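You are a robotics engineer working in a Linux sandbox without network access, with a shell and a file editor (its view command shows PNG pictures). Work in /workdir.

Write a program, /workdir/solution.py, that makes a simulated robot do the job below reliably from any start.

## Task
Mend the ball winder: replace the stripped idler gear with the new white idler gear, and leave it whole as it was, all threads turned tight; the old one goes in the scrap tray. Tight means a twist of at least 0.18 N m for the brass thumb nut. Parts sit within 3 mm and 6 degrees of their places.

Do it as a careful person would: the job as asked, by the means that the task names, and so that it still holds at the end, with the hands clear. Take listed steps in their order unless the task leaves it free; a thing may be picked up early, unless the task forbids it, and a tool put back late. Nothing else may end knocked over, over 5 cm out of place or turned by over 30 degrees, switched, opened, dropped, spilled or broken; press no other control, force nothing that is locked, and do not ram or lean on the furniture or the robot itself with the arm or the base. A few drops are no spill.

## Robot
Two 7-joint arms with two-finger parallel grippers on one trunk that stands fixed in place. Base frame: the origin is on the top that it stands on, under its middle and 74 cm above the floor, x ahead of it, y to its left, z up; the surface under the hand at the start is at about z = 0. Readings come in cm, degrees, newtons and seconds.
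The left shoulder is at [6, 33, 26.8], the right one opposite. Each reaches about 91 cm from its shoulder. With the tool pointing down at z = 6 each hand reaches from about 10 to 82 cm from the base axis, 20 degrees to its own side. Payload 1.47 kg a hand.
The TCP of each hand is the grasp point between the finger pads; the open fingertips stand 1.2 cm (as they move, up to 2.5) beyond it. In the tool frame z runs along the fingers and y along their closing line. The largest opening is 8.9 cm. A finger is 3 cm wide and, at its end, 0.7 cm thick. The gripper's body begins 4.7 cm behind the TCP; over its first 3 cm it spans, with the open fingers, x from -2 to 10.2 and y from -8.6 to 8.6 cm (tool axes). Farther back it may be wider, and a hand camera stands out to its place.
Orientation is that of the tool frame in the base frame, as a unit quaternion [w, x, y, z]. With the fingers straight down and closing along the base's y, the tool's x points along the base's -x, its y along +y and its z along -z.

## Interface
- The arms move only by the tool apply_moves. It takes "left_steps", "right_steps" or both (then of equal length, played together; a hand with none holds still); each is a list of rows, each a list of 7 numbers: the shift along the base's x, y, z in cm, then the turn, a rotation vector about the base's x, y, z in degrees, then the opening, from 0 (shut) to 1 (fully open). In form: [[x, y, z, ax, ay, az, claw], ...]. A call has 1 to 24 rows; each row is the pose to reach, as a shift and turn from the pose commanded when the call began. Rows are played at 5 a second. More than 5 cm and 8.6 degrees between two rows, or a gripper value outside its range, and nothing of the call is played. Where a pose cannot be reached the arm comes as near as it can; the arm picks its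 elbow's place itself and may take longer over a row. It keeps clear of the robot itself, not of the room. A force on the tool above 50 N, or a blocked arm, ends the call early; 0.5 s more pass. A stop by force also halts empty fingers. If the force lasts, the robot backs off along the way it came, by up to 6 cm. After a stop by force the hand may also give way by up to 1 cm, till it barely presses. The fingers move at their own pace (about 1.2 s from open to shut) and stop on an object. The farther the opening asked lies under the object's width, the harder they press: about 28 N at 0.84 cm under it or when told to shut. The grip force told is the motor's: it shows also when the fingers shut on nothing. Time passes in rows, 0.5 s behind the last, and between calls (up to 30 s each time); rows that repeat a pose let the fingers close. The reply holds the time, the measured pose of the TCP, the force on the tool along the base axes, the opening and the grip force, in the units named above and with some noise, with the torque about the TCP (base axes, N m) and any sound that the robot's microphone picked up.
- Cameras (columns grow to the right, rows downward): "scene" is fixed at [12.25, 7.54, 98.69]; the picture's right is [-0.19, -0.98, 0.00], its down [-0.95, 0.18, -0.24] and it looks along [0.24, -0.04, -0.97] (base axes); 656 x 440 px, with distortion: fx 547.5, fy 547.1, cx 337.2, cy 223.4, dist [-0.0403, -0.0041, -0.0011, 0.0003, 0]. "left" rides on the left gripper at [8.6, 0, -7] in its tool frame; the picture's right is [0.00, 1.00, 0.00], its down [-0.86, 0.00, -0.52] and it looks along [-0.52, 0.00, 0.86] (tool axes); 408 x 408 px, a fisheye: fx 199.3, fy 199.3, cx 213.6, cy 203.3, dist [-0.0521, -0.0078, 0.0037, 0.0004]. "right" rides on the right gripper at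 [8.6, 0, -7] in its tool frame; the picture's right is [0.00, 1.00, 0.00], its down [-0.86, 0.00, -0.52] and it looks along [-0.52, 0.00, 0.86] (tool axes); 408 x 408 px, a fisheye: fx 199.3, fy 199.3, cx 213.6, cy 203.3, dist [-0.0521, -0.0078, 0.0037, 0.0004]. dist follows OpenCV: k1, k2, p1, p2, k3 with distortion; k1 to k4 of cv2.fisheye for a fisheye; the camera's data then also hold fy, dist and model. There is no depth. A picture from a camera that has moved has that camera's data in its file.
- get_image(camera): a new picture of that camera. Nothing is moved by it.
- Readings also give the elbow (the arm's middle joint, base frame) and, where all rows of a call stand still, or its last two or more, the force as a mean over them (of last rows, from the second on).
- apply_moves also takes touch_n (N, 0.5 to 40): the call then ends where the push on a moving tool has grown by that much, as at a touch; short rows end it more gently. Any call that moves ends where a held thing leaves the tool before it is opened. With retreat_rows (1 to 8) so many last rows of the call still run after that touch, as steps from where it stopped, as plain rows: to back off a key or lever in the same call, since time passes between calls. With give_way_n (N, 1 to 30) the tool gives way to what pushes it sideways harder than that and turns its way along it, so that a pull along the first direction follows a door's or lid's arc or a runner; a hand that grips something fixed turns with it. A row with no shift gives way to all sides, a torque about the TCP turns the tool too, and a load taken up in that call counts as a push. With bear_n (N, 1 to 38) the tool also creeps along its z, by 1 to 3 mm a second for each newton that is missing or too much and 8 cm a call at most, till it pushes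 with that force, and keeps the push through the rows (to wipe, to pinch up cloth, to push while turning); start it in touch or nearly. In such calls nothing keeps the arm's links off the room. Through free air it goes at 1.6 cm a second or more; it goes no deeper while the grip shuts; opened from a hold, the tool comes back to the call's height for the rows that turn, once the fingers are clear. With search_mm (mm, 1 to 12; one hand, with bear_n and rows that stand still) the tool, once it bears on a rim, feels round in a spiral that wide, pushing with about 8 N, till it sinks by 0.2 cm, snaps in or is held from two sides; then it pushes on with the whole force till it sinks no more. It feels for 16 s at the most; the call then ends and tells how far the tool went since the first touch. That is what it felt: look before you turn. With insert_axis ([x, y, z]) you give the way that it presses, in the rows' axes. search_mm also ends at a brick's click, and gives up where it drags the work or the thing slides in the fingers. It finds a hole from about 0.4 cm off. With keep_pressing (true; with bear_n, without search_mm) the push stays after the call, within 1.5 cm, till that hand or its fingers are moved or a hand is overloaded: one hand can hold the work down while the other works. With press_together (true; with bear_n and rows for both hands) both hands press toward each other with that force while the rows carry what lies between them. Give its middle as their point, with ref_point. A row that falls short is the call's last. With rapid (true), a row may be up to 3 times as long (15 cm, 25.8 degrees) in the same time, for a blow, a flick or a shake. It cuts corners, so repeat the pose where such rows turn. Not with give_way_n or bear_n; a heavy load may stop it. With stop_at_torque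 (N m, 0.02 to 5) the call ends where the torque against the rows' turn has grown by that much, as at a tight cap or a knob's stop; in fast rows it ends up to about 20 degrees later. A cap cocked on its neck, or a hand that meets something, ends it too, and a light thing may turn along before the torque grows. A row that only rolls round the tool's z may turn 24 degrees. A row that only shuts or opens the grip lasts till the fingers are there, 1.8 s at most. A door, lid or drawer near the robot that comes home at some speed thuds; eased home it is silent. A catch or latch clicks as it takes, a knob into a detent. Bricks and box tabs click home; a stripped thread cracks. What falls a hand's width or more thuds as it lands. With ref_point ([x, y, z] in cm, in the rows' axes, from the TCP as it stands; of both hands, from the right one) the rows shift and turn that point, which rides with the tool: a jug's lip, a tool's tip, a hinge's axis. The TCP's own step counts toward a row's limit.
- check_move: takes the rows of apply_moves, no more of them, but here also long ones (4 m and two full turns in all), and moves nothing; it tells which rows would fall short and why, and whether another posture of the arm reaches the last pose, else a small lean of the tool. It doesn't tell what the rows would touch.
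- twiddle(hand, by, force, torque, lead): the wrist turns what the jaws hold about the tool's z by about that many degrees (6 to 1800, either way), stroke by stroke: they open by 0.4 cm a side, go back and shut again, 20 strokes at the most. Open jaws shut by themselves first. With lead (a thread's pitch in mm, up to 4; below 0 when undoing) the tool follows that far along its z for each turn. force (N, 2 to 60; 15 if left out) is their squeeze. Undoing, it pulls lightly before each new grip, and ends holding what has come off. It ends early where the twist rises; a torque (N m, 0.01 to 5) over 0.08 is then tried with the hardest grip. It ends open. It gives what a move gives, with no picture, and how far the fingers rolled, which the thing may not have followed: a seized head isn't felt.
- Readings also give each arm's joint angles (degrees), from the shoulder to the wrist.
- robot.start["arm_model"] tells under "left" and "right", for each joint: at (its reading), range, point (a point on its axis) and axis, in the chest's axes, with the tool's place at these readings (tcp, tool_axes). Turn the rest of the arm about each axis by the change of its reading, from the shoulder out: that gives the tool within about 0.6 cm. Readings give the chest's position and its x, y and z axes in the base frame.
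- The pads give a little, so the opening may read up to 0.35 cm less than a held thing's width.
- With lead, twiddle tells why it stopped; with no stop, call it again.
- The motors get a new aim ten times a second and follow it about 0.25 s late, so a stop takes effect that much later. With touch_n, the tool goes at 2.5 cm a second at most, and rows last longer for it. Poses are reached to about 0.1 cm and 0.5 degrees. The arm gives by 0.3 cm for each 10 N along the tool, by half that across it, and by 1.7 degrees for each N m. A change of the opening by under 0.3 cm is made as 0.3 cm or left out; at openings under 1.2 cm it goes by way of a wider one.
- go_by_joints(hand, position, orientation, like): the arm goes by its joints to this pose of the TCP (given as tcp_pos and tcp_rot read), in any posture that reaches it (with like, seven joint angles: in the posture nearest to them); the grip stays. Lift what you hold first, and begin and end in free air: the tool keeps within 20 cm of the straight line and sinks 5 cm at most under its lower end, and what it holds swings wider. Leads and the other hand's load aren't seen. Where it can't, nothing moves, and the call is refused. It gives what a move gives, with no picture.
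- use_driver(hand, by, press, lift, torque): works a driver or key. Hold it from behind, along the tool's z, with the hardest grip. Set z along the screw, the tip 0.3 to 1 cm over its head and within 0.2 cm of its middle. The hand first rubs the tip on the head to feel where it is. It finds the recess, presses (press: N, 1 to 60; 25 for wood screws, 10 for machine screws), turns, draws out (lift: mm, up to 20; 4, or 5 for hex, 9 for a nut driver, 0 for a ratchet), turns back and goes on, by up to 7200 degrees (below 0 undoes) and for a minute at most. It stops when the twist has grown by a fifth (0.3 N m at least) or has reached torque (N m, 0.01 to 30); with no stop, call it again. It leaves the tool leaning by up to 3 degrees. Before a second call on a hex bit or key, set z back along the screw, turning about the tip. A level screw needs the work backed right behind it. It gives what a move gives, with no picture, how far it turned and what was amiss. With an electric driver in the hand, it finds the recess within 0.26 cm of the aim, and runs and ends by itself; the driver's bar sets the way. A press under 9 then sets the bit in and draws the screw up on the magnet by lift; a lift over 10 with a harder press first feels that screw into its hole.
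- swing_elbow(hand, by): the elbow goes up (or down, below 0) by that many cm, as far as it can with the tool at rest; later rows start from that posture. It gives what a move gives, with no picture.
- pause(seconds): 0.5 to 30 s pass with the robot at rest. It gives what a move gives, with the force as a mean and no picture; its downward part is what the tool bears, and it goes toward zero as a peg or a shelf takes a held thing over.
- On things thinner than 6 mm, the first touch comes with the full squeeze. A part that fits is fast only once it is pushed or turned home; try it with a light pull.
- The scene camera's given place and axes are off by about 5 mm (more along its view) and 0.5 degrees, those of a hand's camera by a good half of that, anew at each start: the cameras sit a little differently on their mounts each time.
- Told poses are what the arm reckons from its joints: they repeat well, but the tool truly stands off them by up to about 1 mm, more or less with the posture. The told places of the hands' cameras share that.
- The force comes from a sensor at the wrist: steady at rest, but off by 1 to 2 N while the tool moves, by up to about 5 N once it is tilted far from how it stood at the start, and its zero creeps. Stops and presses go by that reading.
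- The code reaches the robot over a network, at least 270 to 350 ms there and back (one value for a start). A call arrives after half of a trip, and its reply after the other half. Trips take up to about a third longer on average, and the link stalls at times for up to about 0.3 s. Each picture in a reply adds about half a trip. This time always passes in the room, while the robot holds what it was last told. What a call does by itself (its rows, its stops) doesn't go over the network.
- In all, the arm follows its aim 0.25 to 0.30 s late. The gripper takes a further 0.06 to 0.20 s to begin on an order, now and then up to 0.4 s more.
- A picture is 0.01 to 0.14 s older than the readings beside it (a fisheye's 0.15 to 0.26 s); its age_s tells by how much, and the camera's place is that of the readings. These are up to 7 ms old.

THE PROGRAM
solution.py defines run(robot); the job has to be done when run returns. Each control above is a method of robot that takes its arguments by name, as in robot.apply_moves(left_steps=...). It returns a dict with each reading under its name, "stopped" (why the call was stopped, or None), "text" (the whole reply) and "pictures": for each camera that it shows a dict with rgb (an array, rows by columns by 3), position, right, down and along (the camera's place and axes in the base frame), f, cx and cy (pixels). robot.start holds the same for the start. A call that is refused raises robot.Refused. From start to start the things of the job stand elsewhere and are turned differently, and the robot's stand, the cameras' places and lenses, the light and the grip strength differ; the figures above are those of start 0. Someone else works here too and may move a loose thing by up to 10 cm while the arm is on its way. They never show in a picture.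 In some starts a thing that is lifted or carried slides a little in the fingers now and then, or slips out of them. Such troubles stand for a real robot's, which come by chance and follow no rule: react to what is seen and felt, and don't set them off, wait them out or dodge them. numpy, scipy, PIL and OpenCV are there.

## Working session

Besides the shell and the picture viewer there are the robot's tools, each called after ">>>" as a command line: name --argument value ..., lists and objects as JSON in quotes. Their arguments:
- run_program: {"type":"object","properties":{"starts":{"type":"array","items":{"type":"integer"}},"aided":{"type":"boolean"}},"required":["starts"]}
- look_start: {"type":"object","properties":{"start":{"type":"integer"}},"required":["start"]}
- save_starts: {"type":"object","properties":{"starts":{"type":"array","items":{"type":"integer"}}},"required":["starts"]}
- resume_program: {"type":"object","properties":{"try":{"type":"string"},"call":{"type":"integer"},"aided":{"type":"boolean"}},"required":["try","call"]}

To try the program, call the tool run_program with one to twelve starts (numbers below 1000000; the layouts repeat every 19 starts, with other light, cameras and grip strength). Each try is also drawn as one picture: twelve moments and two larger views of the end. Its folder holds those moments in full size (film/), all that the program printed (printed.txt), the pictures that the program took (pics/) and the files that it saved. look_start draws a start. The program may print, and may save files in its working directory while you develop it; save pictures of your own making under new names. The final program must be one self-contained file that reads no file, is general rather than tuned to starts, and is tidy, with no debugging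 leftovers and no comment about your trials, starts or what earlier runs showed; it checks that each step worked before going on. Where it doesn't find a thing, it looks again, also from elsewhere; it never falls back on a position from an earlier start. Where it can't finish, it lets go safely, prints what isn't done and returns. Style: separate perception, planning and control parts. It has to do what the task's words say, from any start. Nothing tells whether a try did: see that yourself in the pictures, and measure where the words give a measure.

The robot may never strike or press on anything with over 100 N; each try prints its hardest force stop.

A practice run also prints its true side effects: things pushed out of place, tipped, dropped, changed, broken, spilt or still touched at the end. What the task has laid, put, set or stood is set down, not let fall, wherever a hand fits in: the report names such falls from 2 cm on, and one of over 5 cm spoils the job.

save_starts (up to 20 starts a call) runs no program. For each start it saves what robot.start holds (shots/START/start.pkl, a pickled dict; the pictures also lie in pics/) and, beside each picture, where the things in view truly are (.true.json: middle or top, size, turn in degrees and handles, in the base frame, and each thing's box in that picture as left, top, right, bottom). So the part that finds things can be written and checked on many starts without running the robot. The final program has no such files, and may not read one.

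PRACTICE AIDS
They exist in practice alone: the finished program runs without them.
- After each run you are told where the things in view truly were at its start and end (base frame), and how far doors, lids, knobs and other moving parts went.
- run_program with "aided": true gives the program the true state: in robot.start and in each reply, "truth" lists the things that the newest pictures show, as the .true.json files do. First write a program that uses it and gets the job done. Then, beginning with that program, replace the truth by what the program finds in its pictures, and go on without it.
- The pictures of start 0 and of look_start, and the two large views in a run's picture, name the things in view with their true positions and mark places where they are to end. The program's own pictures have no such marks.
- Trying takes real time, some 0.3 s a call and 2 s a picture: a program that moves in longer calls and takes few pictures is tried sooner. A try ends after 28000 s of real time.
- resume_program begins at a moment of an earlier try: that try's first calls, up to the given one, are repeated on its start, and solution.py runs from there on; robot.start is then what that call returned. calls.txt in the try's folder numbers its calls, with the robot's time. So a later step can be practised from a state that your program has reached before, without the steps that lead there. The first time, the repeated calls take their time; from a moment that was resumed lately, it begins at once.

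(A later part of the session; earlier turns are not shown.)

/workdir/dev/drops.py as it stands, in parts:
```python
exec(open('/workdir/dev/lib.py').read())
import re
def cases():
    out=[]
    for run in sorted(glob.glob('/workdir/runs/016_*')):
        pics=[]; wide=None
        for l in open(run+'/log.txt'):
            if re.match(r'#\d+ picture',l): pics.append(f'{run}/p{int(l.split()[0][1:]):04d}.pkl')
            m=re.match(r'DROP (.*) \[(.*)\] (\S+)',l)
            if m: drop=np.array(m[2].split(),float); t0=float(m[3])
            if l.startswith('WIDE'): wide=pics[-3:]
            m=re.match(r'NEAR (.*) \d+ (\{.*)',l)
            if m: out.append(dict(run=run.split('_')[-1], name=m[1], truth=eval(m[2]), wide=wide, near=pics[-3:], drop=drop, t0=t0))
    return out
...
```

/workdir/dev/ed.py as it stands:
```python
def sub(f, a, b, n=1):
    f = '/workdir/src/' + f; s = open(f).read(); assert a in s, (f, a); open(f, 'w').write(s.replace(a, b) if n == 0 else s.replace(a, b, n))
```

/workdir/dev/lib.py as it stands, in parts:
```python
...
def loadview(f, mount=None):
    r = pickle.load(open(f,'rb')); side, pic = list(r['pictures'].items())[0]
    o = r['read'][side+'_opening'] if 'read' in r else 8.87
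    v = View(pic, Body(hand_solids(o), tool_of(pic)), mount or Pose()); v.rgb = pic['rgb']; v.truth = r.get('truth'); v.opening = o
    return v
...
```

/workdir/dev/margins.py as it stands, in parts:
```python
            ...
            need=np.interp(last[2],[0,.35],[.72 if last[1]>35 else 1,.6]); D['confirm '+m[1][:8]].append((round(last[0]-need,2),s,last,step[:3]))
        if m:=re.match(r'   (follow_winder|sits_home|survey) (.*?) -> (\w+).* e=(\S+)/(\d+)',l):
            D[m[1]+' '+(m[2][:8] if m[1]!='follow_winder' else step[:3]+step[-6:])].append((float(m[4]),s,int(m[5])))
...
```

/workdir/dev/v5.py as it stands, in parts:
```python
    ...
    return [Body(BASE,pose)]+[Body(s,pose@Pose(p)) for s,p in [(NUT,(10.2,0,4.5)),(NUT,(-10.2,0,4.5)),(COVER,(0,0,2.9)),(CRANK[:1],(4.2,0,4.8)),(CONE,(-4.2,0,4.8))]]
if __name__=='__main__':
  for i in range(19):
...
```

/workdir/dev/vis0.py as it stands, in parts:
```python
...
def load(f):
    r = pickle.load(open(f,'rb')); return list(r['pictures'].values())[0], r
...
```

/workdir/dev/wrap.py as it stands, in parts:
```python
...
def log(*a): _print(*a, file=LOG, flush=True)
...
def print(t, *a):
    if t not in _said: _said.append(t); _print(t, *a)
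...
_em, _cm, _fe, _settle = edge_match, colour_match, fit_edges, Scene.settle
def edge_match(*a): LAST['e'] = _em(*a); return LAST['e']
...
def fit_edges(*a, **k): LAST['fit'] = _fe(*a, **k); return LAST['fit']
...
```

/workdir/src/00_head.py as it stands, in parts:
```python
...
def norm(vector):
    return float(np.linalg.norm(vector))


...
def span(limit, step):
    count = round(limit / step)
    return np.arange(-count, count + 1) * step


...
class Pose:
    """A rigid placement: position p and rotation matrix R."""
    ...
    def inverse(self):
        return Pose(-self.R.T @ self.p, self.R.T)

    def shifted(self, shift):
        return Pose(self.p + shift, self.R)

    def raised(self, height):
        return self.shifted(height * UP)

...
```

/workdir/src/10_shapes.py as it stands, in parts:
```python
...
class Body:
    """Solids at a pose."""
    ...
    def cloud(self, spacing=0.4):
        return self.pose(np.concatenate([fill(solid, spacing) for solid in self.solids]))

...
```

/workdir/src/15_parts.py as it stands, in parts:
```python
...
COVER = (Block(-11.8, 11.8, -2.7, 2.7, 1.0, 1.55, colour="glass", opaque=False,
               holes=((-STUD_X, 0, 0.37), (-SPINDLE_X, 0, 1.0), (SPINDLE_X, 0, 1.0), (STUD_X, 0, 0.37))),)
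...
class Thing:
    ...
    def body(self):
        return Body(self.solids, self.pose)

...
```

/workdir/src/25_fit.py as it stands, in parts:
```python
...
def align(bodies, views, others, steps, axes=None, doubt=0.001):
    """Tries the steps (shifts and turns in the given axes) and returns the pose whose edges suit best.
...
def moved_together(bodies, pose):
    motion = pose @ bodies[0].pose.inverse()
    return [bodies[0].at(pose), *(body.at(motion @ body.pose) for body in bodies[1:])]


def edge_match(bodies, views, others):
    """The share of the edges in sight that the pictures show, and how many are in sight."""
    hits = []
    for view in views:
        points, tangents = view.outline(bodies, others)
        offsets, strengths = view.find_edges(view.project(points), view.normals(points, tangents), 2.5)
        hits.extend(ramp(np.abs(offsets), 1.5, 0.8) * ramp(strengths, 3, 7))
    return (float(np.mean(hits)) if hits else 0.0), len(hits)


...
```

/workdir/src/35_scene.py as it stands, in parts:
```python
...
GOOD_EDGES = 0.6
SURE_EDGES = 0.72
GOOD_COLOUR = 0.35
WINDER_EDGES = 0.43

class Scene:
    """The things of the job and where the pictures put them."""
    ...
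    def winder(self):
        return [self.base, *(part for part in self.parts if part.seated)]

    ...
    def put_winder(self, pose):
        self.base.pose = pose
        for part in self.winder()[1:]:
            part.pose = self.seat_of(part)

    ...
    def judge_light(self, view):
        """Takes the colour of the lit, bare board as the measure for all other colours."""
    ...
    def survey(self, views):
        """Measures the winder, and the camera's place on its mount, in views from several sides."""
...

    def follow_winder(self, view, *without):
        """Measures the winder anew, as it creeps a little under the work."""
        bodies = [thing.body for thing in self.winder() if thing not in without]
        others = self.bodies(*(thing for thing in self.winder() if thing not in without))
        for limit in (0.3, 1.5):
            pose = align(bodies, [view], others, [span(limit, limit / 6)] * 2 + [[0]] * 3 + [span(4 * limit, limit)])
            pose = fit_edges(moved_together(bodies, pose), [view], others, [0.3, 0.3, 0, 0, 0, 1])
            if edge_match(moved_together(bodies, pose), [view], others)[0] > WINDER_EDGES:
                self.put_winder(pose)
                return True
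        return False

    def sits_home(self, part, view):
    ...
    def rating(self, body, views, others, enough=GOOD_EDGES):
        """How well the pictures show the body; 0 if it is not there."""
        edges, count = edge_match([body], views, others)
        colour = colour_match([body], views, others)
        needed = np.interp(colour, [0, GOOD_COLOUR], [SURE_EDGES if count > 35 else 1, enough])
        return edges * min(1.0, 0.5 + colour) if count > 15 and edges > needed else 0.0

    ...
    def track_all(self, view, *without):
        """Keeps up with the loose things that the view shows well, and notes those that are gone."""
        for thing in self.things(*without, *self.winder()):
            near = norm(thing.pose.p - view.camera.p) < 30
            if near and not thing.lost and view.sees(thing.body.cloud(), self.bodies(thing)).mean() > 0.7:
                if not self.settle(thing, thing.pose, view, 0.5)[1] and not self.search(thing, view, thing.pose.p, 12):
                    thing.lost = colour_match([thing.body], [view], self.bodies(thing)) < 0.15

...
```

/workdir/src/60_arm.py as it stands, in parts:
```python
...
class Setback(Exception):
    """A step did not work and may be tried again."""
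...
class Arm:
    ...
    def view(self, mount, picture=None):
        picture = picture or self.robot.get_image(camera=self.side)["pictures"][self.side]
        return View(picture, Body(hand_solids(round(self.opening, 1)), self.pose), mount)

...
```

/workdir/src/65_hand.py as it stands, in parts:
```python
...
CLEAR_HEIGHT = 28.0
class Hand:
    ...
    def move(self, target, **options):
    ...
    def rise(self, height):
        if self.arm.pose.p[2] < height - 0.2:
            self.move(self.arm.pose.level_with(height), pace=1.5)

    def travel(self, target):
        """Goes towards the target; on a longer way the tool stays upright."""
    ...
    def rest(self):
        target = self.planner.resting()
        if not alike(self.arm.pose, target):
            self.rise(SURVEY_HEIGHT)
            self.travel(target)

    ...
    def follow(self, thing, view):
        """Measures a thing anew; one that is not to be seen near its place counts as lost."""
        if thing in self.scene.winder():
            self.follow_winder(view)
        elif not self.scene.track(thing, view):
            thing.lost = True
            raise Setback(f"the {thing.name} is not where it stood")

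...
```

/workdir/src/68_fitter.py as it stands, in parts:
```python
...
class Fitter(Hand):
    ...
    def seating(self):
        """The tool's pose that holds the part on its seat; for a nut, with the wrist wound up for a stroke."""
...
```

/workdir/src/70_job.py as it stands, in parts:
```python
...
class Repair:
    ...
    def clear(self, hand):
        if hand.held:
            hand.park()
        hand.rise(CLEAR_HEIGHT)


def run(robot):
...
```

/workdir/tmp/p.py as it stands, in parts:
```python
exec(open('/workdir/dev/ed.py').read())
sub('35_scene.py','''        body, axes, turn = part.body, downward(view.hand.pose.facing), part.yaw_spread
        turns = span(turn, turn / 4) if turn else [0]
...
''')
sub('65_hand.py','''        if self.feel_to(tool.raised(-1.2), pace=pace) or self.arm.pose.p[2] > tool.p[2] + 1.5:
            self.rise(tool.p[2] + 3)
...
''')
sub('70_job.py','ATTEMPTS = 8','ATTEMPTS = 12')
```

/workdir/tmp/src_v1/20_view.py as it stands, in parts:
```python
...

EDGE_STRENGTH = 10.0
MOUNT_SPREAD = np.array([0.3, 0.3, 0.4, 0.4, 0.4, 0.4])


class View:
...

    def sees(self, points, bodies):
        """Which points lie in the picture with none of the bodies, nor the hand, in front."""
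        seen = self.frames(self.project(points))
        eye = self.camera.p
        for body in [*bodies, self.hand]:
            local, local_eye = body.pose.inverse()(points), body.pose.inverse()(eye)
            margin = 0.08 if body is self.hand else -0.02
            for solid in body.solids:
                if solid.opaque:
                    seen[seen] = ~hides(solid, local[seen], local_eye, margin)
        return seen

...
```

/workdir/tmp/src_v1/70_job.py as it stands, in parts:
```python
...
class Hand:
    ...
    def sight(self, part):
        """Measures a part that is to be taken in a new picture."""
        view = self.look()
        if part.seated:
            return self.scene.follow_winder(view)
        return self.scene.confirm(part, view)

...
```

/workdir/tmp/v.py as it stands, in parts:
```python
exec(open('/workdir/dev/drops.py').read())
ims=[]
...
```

```bash
cd /workdir && cat dev/drops.py; cat > dev/t5.py <<'EOF'
exec(open('/workdir/dev/lib.py').read())
import re, dataclasses
src = open('/workdir/dev/drops.py').read()
def scene_from(f):
    r = pickle.load(open(f,'rb')); sc = Scene()
    for t in (sc.board, sc.base, sc.tray, *sc.parts):
        if t.name in r['belief']:
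            p,R,s = r['belief'][t.name]; t.pose = Pose(p,R)
            if s is not None: t.seated = s
            t.lost = t.name in r['lost']
    if sc.crank.seated: sc.crank.seat = sc.base.pose.inverse() @ sc.crank.pose
    v = loadview(f, Pose(*r['mount'])); sc.judge_light(v)
    return sc, v, r
OPQ = (dataclasses.replace(COVER[0], opaque=True),)
if __name__ == '__main__':
  for run in sorted(glob.glob('/workdir/runs/022_*')):
    step=''; pic=None
    for l in open(run+'/log.txt'):
        if l.startswith('=='): step=l[3:].strip()
        if m:=re.match(r'#(\d+) picture',l): pic=int(m[1])
        if 'follow_winder' in l and 'cover' in step:
            sc,v,r = scene_from(f'{run}/p{pic:04d}.pkl')
            without = [sc.cover] if (sc.cover.seated and 'fitting' in step) else []
            bodies = [t.body for t in sc.winder() if t not in without]; others = sc.bodies(*(t for t in sc.winder() if t not in without))
            pose = align(bodies, [v], others, [span(.3,.05)]*2+[[0]]*3+[span(1.2,.3)]); pose = fit_edges(moved_together(bodies,pose),[v],others,[.3,.3,0,0,0,1])
            B = moved_together(bodies,pose); Bn=[b for b in B if b.solids is not COVER]
            O2 = others+[Body(OPQ, sc.cover.pose)]
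            e1 = edge_match(B,[v],others); e2 = edge_match(Bn,[v],O2)
            bad = [edge_match(moved_together(Bn, pose.shifted(np.array(d))),[v],O2)[0] for d in ([.25,0,0],[0,.25,0],[0,.6,0],[.6,0,0])]
            bad1 = [edge_match(moved_together(B, pose.shifted(np.array(d))),[v],others)[0] for d in ([.25,0,0],[0,.25,0],[0,.6,0],[.6,0,0])]
            print(run[-2:], step[:3], pic, r['held'], '%.2f/%d %.2f/%d'%(*e1,*e2), np.array(bad1), np.array(bad))
            if pic>300 and run.endswith('37'): break
EOF
python3 dev/t5.py
```

```text
exec(open('/workdir/dev/lib.py').read())
import re
def cases():
    out=[]
    for run in sorted(glob.glob('/workdir/runs/016_*')):
        pics=[]; wide=None
        for l in open(run+'/log.txt'):
            if re.match(r'#\d+ picture',l): pics.append(f'{run}/p{int(l.split()[0][1:]):04d}.pkl')
            m=re.match(r'DROP (.*) \[(.*)\] (\S+)',l)
            if m: drop=np.array(m[2].split(),float); t0=float(m[3])
            if l.startswith('WIDE'): wide=pics[-3:]
            m=re.match(r'NEAR (.*) \d+ (\{.*)',l)
            if m: out.append(dict(run=run.split('_')[-1], name=m[1], truth=eval(m[2]), wide=wide, near=pics[-3:], drop=drop, t0=t0))
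    return out
def rename(n): return n.replace(' at the ',' by the ')
def scene_of(f):
    r=pickle.load(open(f,'rb')); sc=Scene(); sc.mount=Pose(*r['mount']); B={rename(k):v for k,v in r['belief'].items()}
    for t in (sc.board, sc.base, sc.tray, *sc.parts):
        if t.name in B:
            p,R,s=B[t.name]; t.pose=Pose(p,R)
            if s is not None: t.seated=s
    if sc.board.pose: sc.board.pose=sc.board.pose.upright(0 if sc.board.pose.R[0,1]>0 else 180)
    return sc
def views_of(fs, sc):
    vs=[loadview(f, sc.mount) for f in fs]
    for v in vs: sc.judge_light(v)
    return vs
28 tak 193 None 0.72/1079 0.82/270 [0.3  0.52 0.45 0.27] [0.3  0.76 0.59 0.26]
28 tak 196 None 0.61/978 0.76/214 [0.26 0.43 0.39 0.23] [0.2  0.68 0.65 0.27]
28 fit 283 cover 0.56/685 0.83/37 [0.27 0.35 0.28 0.22] [0.07 0.8  0.81 0.54]
28 fit 286 cover 0.59/684 0.89/64 [0.22 0.36 0.28 0.2 ] [0.06 0.85 0.82 0.42]
28 fit 294 None 0.66/725 0.80/268 [0.29 0.42 0.35 0.23] [0.26 0.71 0.64 0.27]
29 tak 191 None 0.67/1076 0.81/270 [0.27 0.49 0.42 0.24] [0.28 0.77 0.63 0.26]
29 tak 194 None 0.59/996 0.76/219 [0.27 0.41 0.35 0.2 ] [0.23 0.66 0.62 0.22]
29 fit 262 cover 0.54/689 0.99/33 [0.19 0.32 0.25 0.16] [0.16 0.97 0.98 0.38]
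29 fit 265 cover 0.52/686 0.70/63 [0.17 0.31 0.24 0.17] [0.07 0.68 0.65 0.43]
29 fit 273 None 0.63/727 0.80/269 [0.27 0.41 0.34 0.21] [0.3  0.74 0.6  0.23]
30 tak 194 None 0.64/1088 0.75/283 [0.24 0.46 0.41 0.28] [0.25 0.63 0.52 0.35]
30 tak 197 None 0.56/996 0.70/226 [0.27 0.43 0.36 0.24] [0.29 0.58 0.53 0.22]
30 fit 266 cover 0.49/694 1.00/59 [0.26 0.39 0.34 0.24] [0.27 0.98 1.   0.5 ]
30 fit 269 cover 0.50/694 0.82/63 [0.23 0.38 0.32 0.2 ] [0.11 0.84 0.8  0.47]
30 fit 277 None 0.58/733 0.72/278 [0.24 0.4  0.36 0.26] [0.24 0.61 0.5  0.33]
31 tak 191 None 0.69/1080 0.82/271 [0.28 0.53 0.43 0.28] [0.26 0.77 0.58 0.29]
31 tak 194 None 0.57/966 0.79/215 [0.25 0.41 0.35 0.23] [0.24 0.69 0.61 0.25]
31 fit 264 cover 0.57/685 0.87/62 [0.22 0.33 0.3  0.21] [0.13 0.85 0.85 0.48]
31 fit 267 cover 0.56/686 0.68/65 [0.21 0.36 0.28 0.24] [0.13 0.71 0.64 0.52]
31 fit 275 None 0.65/725 0.80/268 [0.27 0.43 0.33 0.24] [0.25 0.77 0.58 0.28]
32 tak 193 None 0.65/1080 0.77/271 [0.25 0.49 0.41 0.26] [0.25 0.73 0.56 0.28]
32 tak 196 None 0.52/999 0.69/220 [0.26 0.39 0.32 0.26] [0.23 0.64 0.56 0.32]
32 fit 270 cover 0.53/691 1.00/31 [0.23 0.33 0.28 0.17] [0.23 1.   0.99 0.46]
32 fit 273 cover 0.54/687 0.97/31 [0.21 0.35 0.29 0.18] [0.12 0.9  0.9  0.42]
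32 fit 281 None 0.62/726 0.76/267 [0.24 0.43 0.34 0.21] [0.21 0.72 0.57 0.26]
33 tak 191 None 0.71/1080 0.84/273 [0.31 0.53 0.47 0.3 ] [0.27 0.79 0.67 0.32]
33 tak 194 None 0.64/983 0.79/214 [0.31 0.47 0.4  0.28] [0.3  0.72 0.67 0.27]
33 fit 269 cover 0.60/693 0.97/30 [0.31 0.36 0.32 0.25] [0.55 0.95 0.93 0.51]
33 fit 272 cover 0.63/688 0.91/60 [0.28 0.4  0.33 0.25] [0.35 0.89 0.88 0.38]
33 fit 280 None 0.71/726 0.83/267 [0.34 0.47 0.38 0.28] [0.32 0.74 0.63 0.31]
34 tak 191 None 0.67/1078 0.80/272 [0.27 0.52 0.42 0.24] [0.25 0.79 0.59 0.25]
34 tak 194 None 0.58/983 0.79/215 [0.24 0.42 0.34 0.22] [0.24 0.71 0.64 0.23]
34 fit 263 cover 0.52/688 0.95/63 [0.22 0.32 0.27 0.2 ] [0.06 0.94 0.93 0.52]
34 fit 266 cover 0.53/683 0.60/64 [0.22 0.33 0.27 0.2 ] [0.25 0.62 0.63 0.35]
34 fit 274 None 0.64/727 0.78/269 [0.27 0.41 0.33 0.21] [0.31 0.75 0.61 0.25]
35 tak 196 None 0.61/1087 0.75/282 [0.26 0.43 0.39 0.27] [0.3  0.59 0.51 0.35]
35 tak 199 None 0.49/1000 0.61/231 [0.24 0.38 0.32 0.24] [0.24 0.54 0.48 0.22]
35 fit 270 cover 0.39/695 0.71/29 [0.23 0.24 0.2  0.21] [0.   0.68 0.66 0.49]
35 fit 281 cover 0.46/702 0.00/0 [0.24 0.3  0.27 0.19] [0.07 0.   0.   0.03]
35 fit 284 cover 0.45/696 0.65/33 [0.28 0.28 0.24 0.21] [0.45 0.65 0.57 0.5 ]
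35 fit 292 None 0.54/737 0.72/277 [0.27 0.39 0.34 0.25] [0.29 0.58 0.48 0.31]
36 tak 233 None 0.66/1094 0.77/285 [0.29 0.49 0.46 0.31] [0.3  0.64 0.55 0.41]
36 tak 236 None 0.57/907 0.73/218 [0.28 0.42 0.4  0.29] [0.29 0.66 0.56 0.3 ]
36 fit 305 cover 0.49/699 0.82/63 [0.23 0.32 0.34 0.27] [0.3  0.79 0.77 0.58]
36 fit 308 cover 0.51/688 0.72/63 [0.24 0.32 0.3  0.28] [0.21 0.62 0.63 0.61]
36 fit 316 None 0.59/736 0.75/282 [0.27 0.42 0.36 0.32] [0.27 0.64 0.53 0.4 ]
37 tak 196 None 0.58/1088 0.77/285 [0.29 0.44 0.41 0.3 ] [0.41 0.64 0.54 0.37]
37 tak 199 None 0.51/996 0.69/227 [0.34 0.43 0.35 0.29] [0.38 0.65 0.58 0.33]
37 fit 274 cover 0.36/701 0.76/22 [0.19 0.27 0.23 0.16] [0.25 0.75 0.75 0.58]
37 fit 289 cover 0.39/700 1.00/30 [0.21 0.27 0.29 0.17] [0.2  1.   1.   0.58]
37 fit 300 cover 0.35/699 0.38/32 [0.19 0.26 0.24 0.18] [0.26 0.4  0.46 0.44]
37 fit 311 cover 0.36/705 0.00/0 [0.2  0.3  0.27 0.21] [0.43 0.   0.   0.56]
38 tak 195 None 0.63/1090 0.72/284 [0.27 0.47 0.42 0.29] [0.29 0.61 0.5  0.37]
38 tak 198 None 0.51/995 0.68/220 [0.24 0.38 0.31 0.23] [0.24 0.57 0.49 0.23]
38 fit 280 cover 0.47/702 0.72/37 [0.24 0.32 0.29 0.21] [0.18 0.71 0.68 0.5 ]
38 fit 283 cover 0.48/699 0.65/64 [0.23 0.31 0.26 0.19] [0.01 0.67 0.66 0.41]
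38 fit 291 None 0.56/735 0.74/279 [0.28 0.41 0.36 0.25] [0.26 0.6  0.49 0.29]
39 tak 191 None 0.68/1081 0.82/272 [0.29 0.48 0.41 0.24] [0.3  0.76 0.62 0.24]
39 tak 194 None 0.59/1000 0.75/224 [0.26 0.4  0.36 0.24] [0.24 0.66 0.65 0.22]
39 fit 279 cover 0.52/688 0.90/30 [0.3  0.31 0.26 0.2 ] [1.   0.86 0.86 0.57]
39 fit 282 cover 0.52/687 0.93/31 [0.26 0.3  0.23 0.19] [0.47 0.87 0.88 0.37]
39 fit 290 None 0.66/726 0.82/269 [0.29 0.43 0.34 0.2 ] [0.3  0.75 0.61 0.2 ]
```

```bash
cd /workdir && ls runs | tr '\n' ' '; cat > dev/neg.py <<'EOF'
import re,glob,sys,collections,numpy as np
D=collections.defaultdict(list)
for pre in sys.argv[1:]:
  for run in sorted(glob.glob(f'/workdir/runs/{pre}_*')):
    s=run.split('/')[-1].replace('start','')
    pic=0
    for l in open(run+'/log.txt'):
        if m:=re.match(r'#(\d+) picture',l): pic=int(m[1])
        if m:=re.match(r' +settle (.*?) \[(.*)\] e=(\S+)/(\d+) c=(\S+) s=(\S+) moved=(\S+)',l):
            if float(m[6])==0: D[m[1][:8]].append((float(m[3]),int(m[4]),float(m[5]),s,pic,m[2].split()[:2],m[7]))
for k in sorted(D):
    print(k,len(D[k]))
    for x in sorted(D[k],reverse=True)[:9]: print('   ',*x)
EOF
python3 dev/neg.py 022 021 020
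```

```text
002_start0 003_start0 004_start0 005_start0 006_start0 007_start0 008_start0 009_start0 010_start0 011_start0 012_start1 012_start12 012_start17 012_start18 012_start3 012_start9 013_start1 013_start12 013_start15 013_start3 013_start5 013_start9 014_start19 014_start20 014_start22 014_start24 015_start19 015_start20 015_start21 015_start22 015_start23 015_start25 015_start26 015_start27 016_start0 016_start1 016_start12 016_start2 016_start3 016_start4 016_start5 016_start9 017_start0 018_start0 019_start0 019_start18 019_start23 019_start9 020_start1 020_start10 020_start2 020_start5 021_start1 021_start10 021_start2 021_start5 022_start28 022_start29 022_start30 022_start31 022_start32 022_start33 022_start34 022_start35 022_start36 022_start37 022_start38 022_start39 cone 6
    0.69 192 0.0 022_37 330 ['20.33', '-6.97'] 0.09
    0.16 183 0.22 022_37 330 ['27.27', '-4.22'] 1.22
    0.08 183 0.14 022_37 330 ['28.65', '-4.74'] 0.74
    0.08 181 0.44 022_37 330 ['28.17', '-0.08'] 0.85
    0.08 178 0.49 022_37 330 ['28.15', '-2.44'] 0.76
    0.02 219 0.29 022_37 330 ['30.34', '-2.87'] 0.85
cover 4
    0.7 356 0.05 022_35 265 ['47.76', '19.98'] 0.08
    0.68 356 0.01 022_38 276 ['46.6', '12.2'] 0.09
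    0.66 370 0.11 022_38 267 ['46.52', '12.19'] 0.03
    0.65 370 0.18 022_38 261 ['46.52', '12.18'] 0.03
crank 25
    0.6 84 0.2 022_37 296 ['36.71', '25.82'] 0.56
    0.58 120 0.88 022_38 419 ['27.51', '26.21'] 0.01
    0.58 84 0.2 022_37 330 ['36.48', '25.95'] 0.81
    0.58 60 0.34 022_37 307 ['35.69', '26.23'] 1.04
    0.57 84 0.3 022_37 307 ['35.54', '25.99'] 0.90
    0.56 85 0.22 022_37 296 ['35.91', '25.86'] 0.94
    0.55 96 0.27 022_37 287 ['33.78', '26.73'] 0.29
    0.55 58 0.33 022_37 307 ['35.69', '26.2'] 1.01
    0.54 84 0.24 022_37 287 ['35.46', '26.02'] 0.68
nut by t 47
    0.78 43 0.0 020_10 491 ['31.1', '-46.68'] 0.04
    0.77 44 0.0 020_10 504 ['31.08', '-46.71'] 0.01
    0.77 41 0.0 020_10 510 ['31.07', '-46.7'] 0.02
    0.76 44 0.0 020_10 497 ['31.07', '-46.72'] 0.04
    0.71 74 0.29 021_2 372 ['36.68', '26.98'] 0.03
    0.69 75 0.31 021_2 409 ['36.68', '26.97'] 0.04
    0.69 75 0.3 021_2 347 ['36.69', '26.96'] 0.03
    0.69 75 0.3 021_2 329 ['36.66', '26.96'] 0.03
    0.69 75 0.29 021_2 236 ['36.67', '26.99'] 0.05
scrap tr 142
    0.71 162 0.23 021_10 755 ['39.44', '-62.9'] 0.33
    0.71 162 0.23 021_10 755 ['39.44', '-62.9'] 0.03
    0.62 114 0.25 021_10 755 ['39.44', '-66.44'] 0.80
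    0.59 168 0.2 021_10 755 ['40.94', '-63.'] 0.58
    0.56 168 0.3 021_10 755 ['41.24', '-63.91'] 0.36
    0.51 168 0.71 021_10 12 ['39.49', '-66.96'] 0.57
    0.5 164 0.7 022_36 10 ['44.68', '-14.41'] 1.12
    0.49 168 0.77 022_33 10 ['43.84', '-57.92'] 0.94
    0.49 168 0.77 022_31 10 ['45.', '-57.49'] 0.48
white ge 120
    0.73 129 0.35 020_10 752 ['38.31', '-50.62'] 0.03
    0.58 137 0.83 022_33 10 ['44.71', '-26.16'] 1.04
    0.56 99 0.9 022_28 10 ['34.92', '-66.97'] 0.87
    0.54 132 0.83 022_32 10 ['41.37', '-49.08'] 0.12
    0.52 139 0.82 020_10 10 ['35.72', '-59.59'] 1.00
    0.52 138 0.83 022_39 10 ['48.17', '-54.59'] 1.02
    0.52 133 0.83 022_34 10 ['31.66', '-62.42'] 0.76
    0.52 132 0.94 022_31 10 ['41.64', '-63.66'] 0.17
    0.51 139 0.85 021_10 10 ['35.69', '-59.61'] 1.02
```

```bash
cd /workdir && cat > tmp/p1.py <<'EOF'
exec(open('/workdir/dev/ed.py').read())
sub('20_view.py', '''    def sees(self, points, bodies):
        """Which points lie in the picture with none of the bodies, nor the hand, in front."""''',
'''    def sees(self, points, bodies, clearly=False):
        """Which points lie in the picture with no body, nor the hand, in front; clearly: not even one of glass."""''')
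sub('20_view.py', '''                if solid.opaque:
''', '''                if solid.opaque or clearly and solid.colour == "glass":
''')
sub('20_view.py', '''EDGE_STRENGTH = 10.0
''', '''EDGE_STRENGTH = 10.0
THROUGH_GLASS = 0.72
''')
sub('25_fit.py', '''    """The share of the edges in sight that the pictures show, and how many are in sight."""
    hits = []
''', '''    """The share of the edges in sight that the pictures show, and their count. Fewer are expected through glass."""
    hits, expected = [], 0.0
''')
sub('25_fit.py', '''    return (float(np.mean(hits)) if hits else 0.0), len(hits)
''', '''        expected += np.where(view.sees(points, [*bodies, *others], clearly=True), 1, THROUGH_GLASS).sum()
    return (sum(hits) / expected if hits else 0.0), len(hits)
''')
sub('35_scene.py', '''        for limit in (0.3, 1.5):
            pose = align(bodies, [view], others, [span(limit, limit / 6)] * 2 + [[0]] * 3 + [span(4 * limit, limit)])
            pose = fit_edges(moved_together(bodies, pose), [view], others, [0.3, 0.3, 0, 0, 0, 1])
            if edge_match(moved_together(bodies, pose), [view], others)[0] > WINDER_EDGES:
                self.put_winder(pose)
                return True
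        return False
''', '''
        def crept(limit):
            start = align(bodies, [view], others, [span(limit, limit / 6)] * 2 + [[0]] * 3 + [span(4 * limit, limit)])
            fitted = fit_edges(moved_together(bodies, start), [view], others, [0.3, 0.3, 0, 0, 0, 1])
            return edge_match(moved_together(bodies, fitted), [view], others)[0] - 0.04 * limit, fitted

        share, pose = max(crept(0.3), crept(1.5), key=lambda found: found[0])
        if share > WINDER_EDGES:
            self.put_winder(pose)
        return share > WINDER_EDGES
''')
sub('35_scene.py', '''        needed = np.interp(colour, [0, GOOD_COLOUR], [SURE_EDGES if count > 35 else 1, enough])
''', '''        sure = np.interp(count, [30, 40, 350], [1, SURE_EDGES, GOOD_EDGES])
        needed = np.interp(colour, [0, GOOD_COLOUR, 0.8], [sure, enough, enough - 0.06])
''')
sub('35_scene.py', '''            if near and not thing.lost and view.sees(thing.body.cloud(), self.bodies(thing)).mean() > 0.7:
''', '''            if near and not thing.lost and view.sees(thing.body.cloud(), self.bodies(thing), clearly=True).mean() > 0.7:
''')
sub('70_job.py', '''        hand.rise(CLEAR_HEIGHT)
''', '''        hand.rise(CLEAR_HEIGHT)
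        hand.rest()
''')
EOF
python3 tmp/p1.py; cat > dev/t6.py <<'EOF'
exec(open('/workdir/dev/t5.py').read().replace("__name__ == '__main__'", "False"))
rng=np.random.default_rng(0)
for run in sorted(glob.glob('/workdir/runs/022_*')):
    step=''; pic=None
    for l in open(run+'/log.txt'):
        if l.startswith('=='): step=l[3:].strip()
        if m:=re.match(r'#(\d+) picture',l): pic=int(m[1])
        if 'follow_winder' in l and 'cover' in step:
            sc,v,r = scene_from(f'{run}/p{pic:04d}.pkl')
            without = [sc.cover] if (sc.cover.seated and 'fitting' in step) else []
            p0=sc.base.pose; S=[]; _em=edge_match
            def edge_match(*a): x=_em(*a); S.append(x[0]); return x
            t=time.time(); ok=sc.follow_winder(v,*without); t=time.time()-t; p1=sc.base.pose; out=[]; s0=list(S)
            for d in ([0,.7,0],[1,-1,0],[0,4,0],[3,0,0]):
                sc.put_winder(p0.shifted(np.array(d,float))); S.clear(); k=sc.follow_winder(v,*without); out.append('%d %.2f %.2f |'%(k,max(S),norm(sc.base.pose.p-p1.p)))
            edge_match=_em
            print(run[-2:], step[:3], pic, (r['held'] or '-')[:1], ok, np.array(s0), '%.2f %.1fs |'%(norm(p1.p-p0.p),t), *out)
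            if pic>300 and run.endswith('37'): break
EOF
python3 dev/t6.py
```

```text
28 tak 193 - True [0.84 0.84] 0.09 0.4s | 1 0.84 0.05 | 1 0.84 0.00 | 0 0.44 3.99 | 0 0.31 3.09 |
28 tak 196 - True [0.73 0.73] 0.01 0.4s | 1 0.73 0.00 | 1 0.73 0.00 | 0 0.46 3.99 | 0 0.24 3.00 |
28 fit 283 c True [0.76 0.76] 0.02 0.3s | 1 0.76 0.00 | 1 0.76 0.00 | 0 0.39 4.00 | 0 0.22 2.98 |
28 fit 286 c True [0.79 0.79] 0.01 0.3s | 1 0.79 0.00 | 1 0.79 0.00 | 0 0.39 4.01 | 0 0.22 3.00 |
28 fit 294 - True [0.8 0.8] 0.05 0.3s | 1 0.80 0.00 | 1 0.79 0.00 | 0 0.44 4.00 | 0 0.31 3.05 |
29 tak 191 - True [0.79 0.79] 0.08 0.4s | 1 0.79 0.00 | 1 0.79 0.00 | 0 0.43 4.02 | 0 0.33 2.93 |
29 tak 194 - True [0.7 0.7] 0.05 0.4s | 1 0.70 0.00 | 1 0.70 0.00 | 0 0.43 3.97 | 0 0.25 3.03 |
29 fit 262 c True [0.73 0.73] 0.02 0.3s | 1 0.73 0.00 | 1 0.73 0.00 | 0 0.36 4.00 | 0 0.20 3.02 |
29 fit 265 c True [0.69 0.69] 0.04 0.3s | 1 0.69 0.00 | 1 0.69 0.00 | 0 0.38 3.96 | 0 0.21 2.99 |
29 fit 273 - True [0.77 0.77] 0.10 0.3s | 1 0.77 0.00 | 1 0.76 0.00 | 0 0.39 4.10 | 0 0.23 3.03 |
30 tak 194 - True [0.75 0.75] 0.07 0.4s | 1 0.75 0.00 | 1 0.75 0.00 | 0 0.41 4.01 | 0 0.24 2.93 |
30 tak 197 - True [0.66 0.66] 0.06 0.6s | 1 0.66 0.00 | 1 0.66 0.00 | 0 0.38 3.96 | 0 0.21 3.04 |
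30 fit 266 c True [0.66 0.67] 0.07 0.3s | 1 0.67 0.02 | 1 0.67 0.00 | 0 0.39 3.93 | 0 0.21 3.00 |
30 fit 269 c True [0.67 0.67] 0.04 0.3s | 1 0.67 0.00 | 1 0.67 0.00 | 0 0.33 4.04 | 0 0.22 3.00 |
30 fit 277 - True [0.7 0.7] 0.04 0.3s | 1 0.70 0.00 | 1 0.70 0.00 | 0 0.31 4.04 | 0 0.25 3.00 |
31 tak 191 - True [0.81 0.81] 0.09 0.4s | 1 0.81 0.00 | 1 0.81 0.00 | 0 0.42 3.92 | 0 0.31 3.04 |
31 tak 194 - True [0.67 0.68] 0.03 0.4s | 1 0.67 0.00 | 1 0.68 0.00 | 0 0.40 3.99 | 0 0.29 3.03 |
31 fit 264 c True [0.77 0.77] 0.04 0.3s | 1 0.77 0.00 | 1 0.77 0.00 | 0 0.37 3.98 | 0 0.25 3.04 |
31 fit 267 c True [0.75 0.75] 0.04 0.3s | 1 0.75 0.00 | 1 0.75 0.00 | 0 0.33 4.04 | 0 0.23 2.99 |
31 fit 275 - True [0.79 0.79] 0.00 0.3s | 1 0.79 0.00 | 1 0.78 0.00 | 0 0.39 4.00 | 0 0.35 3.00 |
32 tak 193 - True [0.77 0.77] 0.01 0.3s | 1 0.77 0.00 | 1 0.77 0.00 | 0 0.41 3.99 | 0 0.31 3.01 |
32 tak 196 - True [0.62 0.62] 0.06 0.4s | 1 0.62 0.00 | 1 0.62 0.00 | 0 0.38 3.98 | 0 0.28 2.95 |
32 fit 270 c True [0.72 0.72] 0.06 0.3s | 1 0.72 0.00 | 1 0.72 0.00 | 0 0.40 3.97 | 0 0.27 3.06 |
32 fit 273 c True [0.73 0.73] 0.04 0.4s | 1 0.73 0.00 | 1 0.73 0.00 | 0 0.37 4.01 | 0 0.26 2.97 |
32 fit 281 - True [0.76 0.76] 0.00 0.3s | 1 0.76 0.00 | 1 0.75 0.00 | 0 0.40 4.00 | 0 0.38 3.00 |
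33 tak 191 - True [0.84 0.84] 0.08 0.5s | 1 0.84 0.00 | 1 0.84 0.00 | 1 0.47 3.97 | 0 0.35 3.05 |
33 tak 194 - True [0.77 0.77] 0.02 0.4s | 1 0.77 0.00 | 1 0.77 0.00 | 1 0.48 4.34 | 0 0.33 3.01 |
33 fit 269 c True [0.82 0.82] 0.07 0.3s | 1 0.82 0.00 | 1 0.82 0.00 | 0 0.39 3.98 | 0 0.30 3.07 |
33 fit 272 c True [0.84 0.84] 0.03 0.4s | 1 0.84 0.00 | 1 0.84 0.00 | 0 0.40 4.02 | 0 0.29 2.97 |
33 fit 280 - True [0.86 0.86] 0.06 0.3s | 1 0.86 0.00 | 1 0.85 0.00 | 1 0.49 3.90 | 0 0.37 2.96 |
34 tak 191 - True [0.78 0.78] 0.10 0.4s | 1 0.78 0.00 | 1 0.78 0.00 | 0 0.42 4.00 | 0 0.25 3.10 |
34 tak 194 - True [0.69 0.69] 0.02 0.4s | 1 0.69 0.00 | 1 0.69 0.00 | 0 0.41 3.99 | 0 0.21 2.98 |
34 fit 263 c True [0.7 0.7] 0.07 0.3s | 1 0.70 0.00 | 1 0.70 0.00 | 0 0.38 3.95 | 0 0.19 2.96 |
34 fit 266 c True [0.72 0.72] 0.08 0.5s | 1 0.72 0.00 | 1 0.72 0.00 | 0 0.30 4.02 | 0 0.19 3.08 |
34 fit 274 - True [0.77 0.77] 0.01 0.4s | 1 0.77 0.00 | 1 0.76 0.00 | 0 0.44 3.99 | 0 0.25 3.00 |
35 tak 196 - True [0.71 0.71] 0.08 0.4s | 1 0.71 0.00 | 1 0.71 0.00 | 0 0.38 4.01 | 0 0.26 3.08 |
35 tak 199 - True [0.58 0.58] 0.02 0.4s | 1 0.58 0.00 | 1 0.58 0.00 | 0 0.31 3.98 | 0 0.22 2.99 |
35 fit 270 c True [0.53 0.53] 0.06 0.3s | 1 0.53 0.07 | 1 0.53 0.00 | 0 0.35 3.96 | 0 0.22 3.04 |
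35 fit 281 c True [0.64 0.64] 0.03 0.4s | 1 0.64 0.00 | 1 0.64 0.00 | 0 0.38 4.00 | 0 0.19 2.97 |
35 fit 284 c True [0.61 0.61] 0.04 0.3s | 1 0.61 0.00 | 1 0.61 0.00 | 0 0.33 4.02 | 0 0.21 3.03 |
35 fit 292 - True [0.65 0.65] 0.05 0.4s | 1 0.65 0.00 | 1 0.65 0.00 | 0 0.33 4.02 | 0 0.28 3.05 |
36 tak 233 - True [0.77 0.77] 0.04 0.4s | 1 0.77 0.00 | 1 0.77 0.00 | 0 0.42 4.03 | 0 0.31 3.03 |
36 tak 236 - True [0.68 0.68] 0.03 0.4s | 1 0.68 0.00 | 1 0.68 0.00 | 0 0.37 3.97 | 0 0.26 3.02 |
36 fit 305 c True [0.66 0.66] 0.03 0.3s | 1 0.66 0.00 | 1 0.66 0.00 | 0 0.38 3.99 | 0 0.28 2.97 |
36 fit 308 c True [0.68 0.68] 0.05 0.3s | 1 0.68 0.00 | 1 0.68 0.00 | 0 0.36 3.98 | 0 0.25 3.04 |
36 fit 316 - True [0.72 0.72] 0.03 0.2s | 1 0.71 0.00 | 1 0.72 0.00 | 0 0.34 4.03 | 0 0.32 3.00 |
37 tak 196 - True [0.68 0.68] 0.09 0.4s | 1 0.68 0.00 | 1 0.68 0.00 | 0 0.39 4.01 | 0 0.36 3.09 |
37 tak 199 - True [0.6 0.6] 0.05 0.4s | 1 0.60 0.00 | 1 0.60 0.00 | 0 0.36 4.04 | 0 0.34 3.02 |
37 fit 274 c True [0.49 0.49] 0.03 0.3s | 1 0.49 0.00 | 1 0.49 0.00 | 0 0.35 3.99 | 0 0.30 3.03 |
37 fit 289 c True [0.53 0.53] 0.04 0.3s | 1 0.52 0.00 | 1 0.53 0.00 | 0 0.36 3.98 | 0 0.23 3.04 |
37 fit 300 c True [0.47 0.5 ] 0.02 0.3s | 1 0.49 0.02 | 1 0.50 0.02 | 0 0.31 4.00 | 0 0.28 3.02 |
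37 fit 311 c True [0.5  0.49] 0.04 0.3s | 1 0.49 0.02 | 1 0.49 0.01 | 0 0.36 4.04 | 0 0.28 2.99 |
38 tak 195 - True [0.74 0.74] 0.06 0.4s | 1 0.74 0.00 | 1 0.74 0.00 | 0 0.39 3.95 | 0 0.29 2.97 |
38 tak 198 - True [0.6 0.6] 0.04 0.4s | 1 0.60 0.00 | 1 0.60 0.00 | 0 0.34 4.04 | 0 0.18 2.99 |
38 fit 280 c True [0.64 0.64] 0.10 0.3s | 1 0.64 0.03 | 1 0.64 0.04 | 0 0.40 4.07 | 0 0.19 3.08 |
38 fit 283 c True [0.64 0.64] 0.02 0.3s | 1 0.64 0.00 | 1 0.64 0.00 | 0 0.35 4.00 | 0 0.21 3.02 |
38 fit 291 - True [0.68 0.68] 0.02 0.6s | 1 0.68 0.05 | 1 0.68 0.00 | 0 0.33 3.98 | 0 0.25 3.01 |
39 tak 191 - True [0.8 0.8] 0.09 0.3s | 1 0.80 0.00 | 1 0.80 0.00 | 0 0.43 3.93 | 0 0.28 3.06 |
39 tak 194 - True [0.7 0.7] 0.03 0.4s | 1 0.70 0.00 | 1 0.70 0.00 | 0 0.42 4.03 | 0 0.23 2.99 |
39 fit 279 c True [0.71 0.71] 0.01 0.3s | 1 0.71 0.00 | 1 0.71 0.00 | 0 0.36 4.00 | 0 0.20 2.99 |
39 fit 282 c True [0.72 0.72] 0.02 0.3s | 1 0.72 0.00 | 1 0.72 0.00 | 0 0.35 3.98 | 0 0.21 3.01 |
39 fit 290 - True [0.8 0.8] 0.04 0.3s | 1 0.80 0.00 | 1 0.79 0.00 | 0 0.45 4.04 | 0 0.24 3.00 |
```

```bash
cd /workdir && cat > tmp/p2.py <<'EOF'
exec(open('/workdir/dev/ed.py').read())
sub('35_scene.py', 'WINDER_EDGES = 0.43', 'WINDER_EDGES = 0.46')
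sub('68_fitter.py', '''                self.follow_winder(view)
                self.move(self.seating().level_with''', '''                if not self.scene.follow_winder(view) and not near:
                    self.survey()
                    self.travel(self.seating().raised(part.entry))
                self.move(self.seating().level_with''')
sub('65_hand.py', '''    def follow_winder(self, view, *without):
        if not self.scene.follow_winder(view, *without):
            self.oriented = False
            raise Setback("the winder is not where it stood")

''', '')
sub('65_hand.py', '''        if thing in self.scene.winder():
            self.follow_winder(view)
        elif''', '''        if thing in self.scene.winder():
            if not self.scene.follow_winder(view):
                self.oriented = False
                raise Setback("the winder is not where it stood")
        elif''')
EOF
python3 tmp/p2.py; grep -n "follow_winder" src/*.py; awk 'length>120{print FILENAME": "FNR}' src/*.py; dev/build.sh dev/e_slip.py
```

```text
src/35_scene.py:127:    def follow_winder(self, view, *without):
src/65_hand.py:138:            if not self.scene.follow_winder(view):
src/65_hand.py:198:        return self.scene.follow_winder(self.look()) if part.seated else self.scene.confirm(part, self.look())
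src/68_fitter.py:50:            if self.scene.follow_winder(view, part) and self.scene.sits_home(part, view):
src/68_fitter.py:80:                if not self.scene.follow_winder(view) and not near:
2310 solution.py
```

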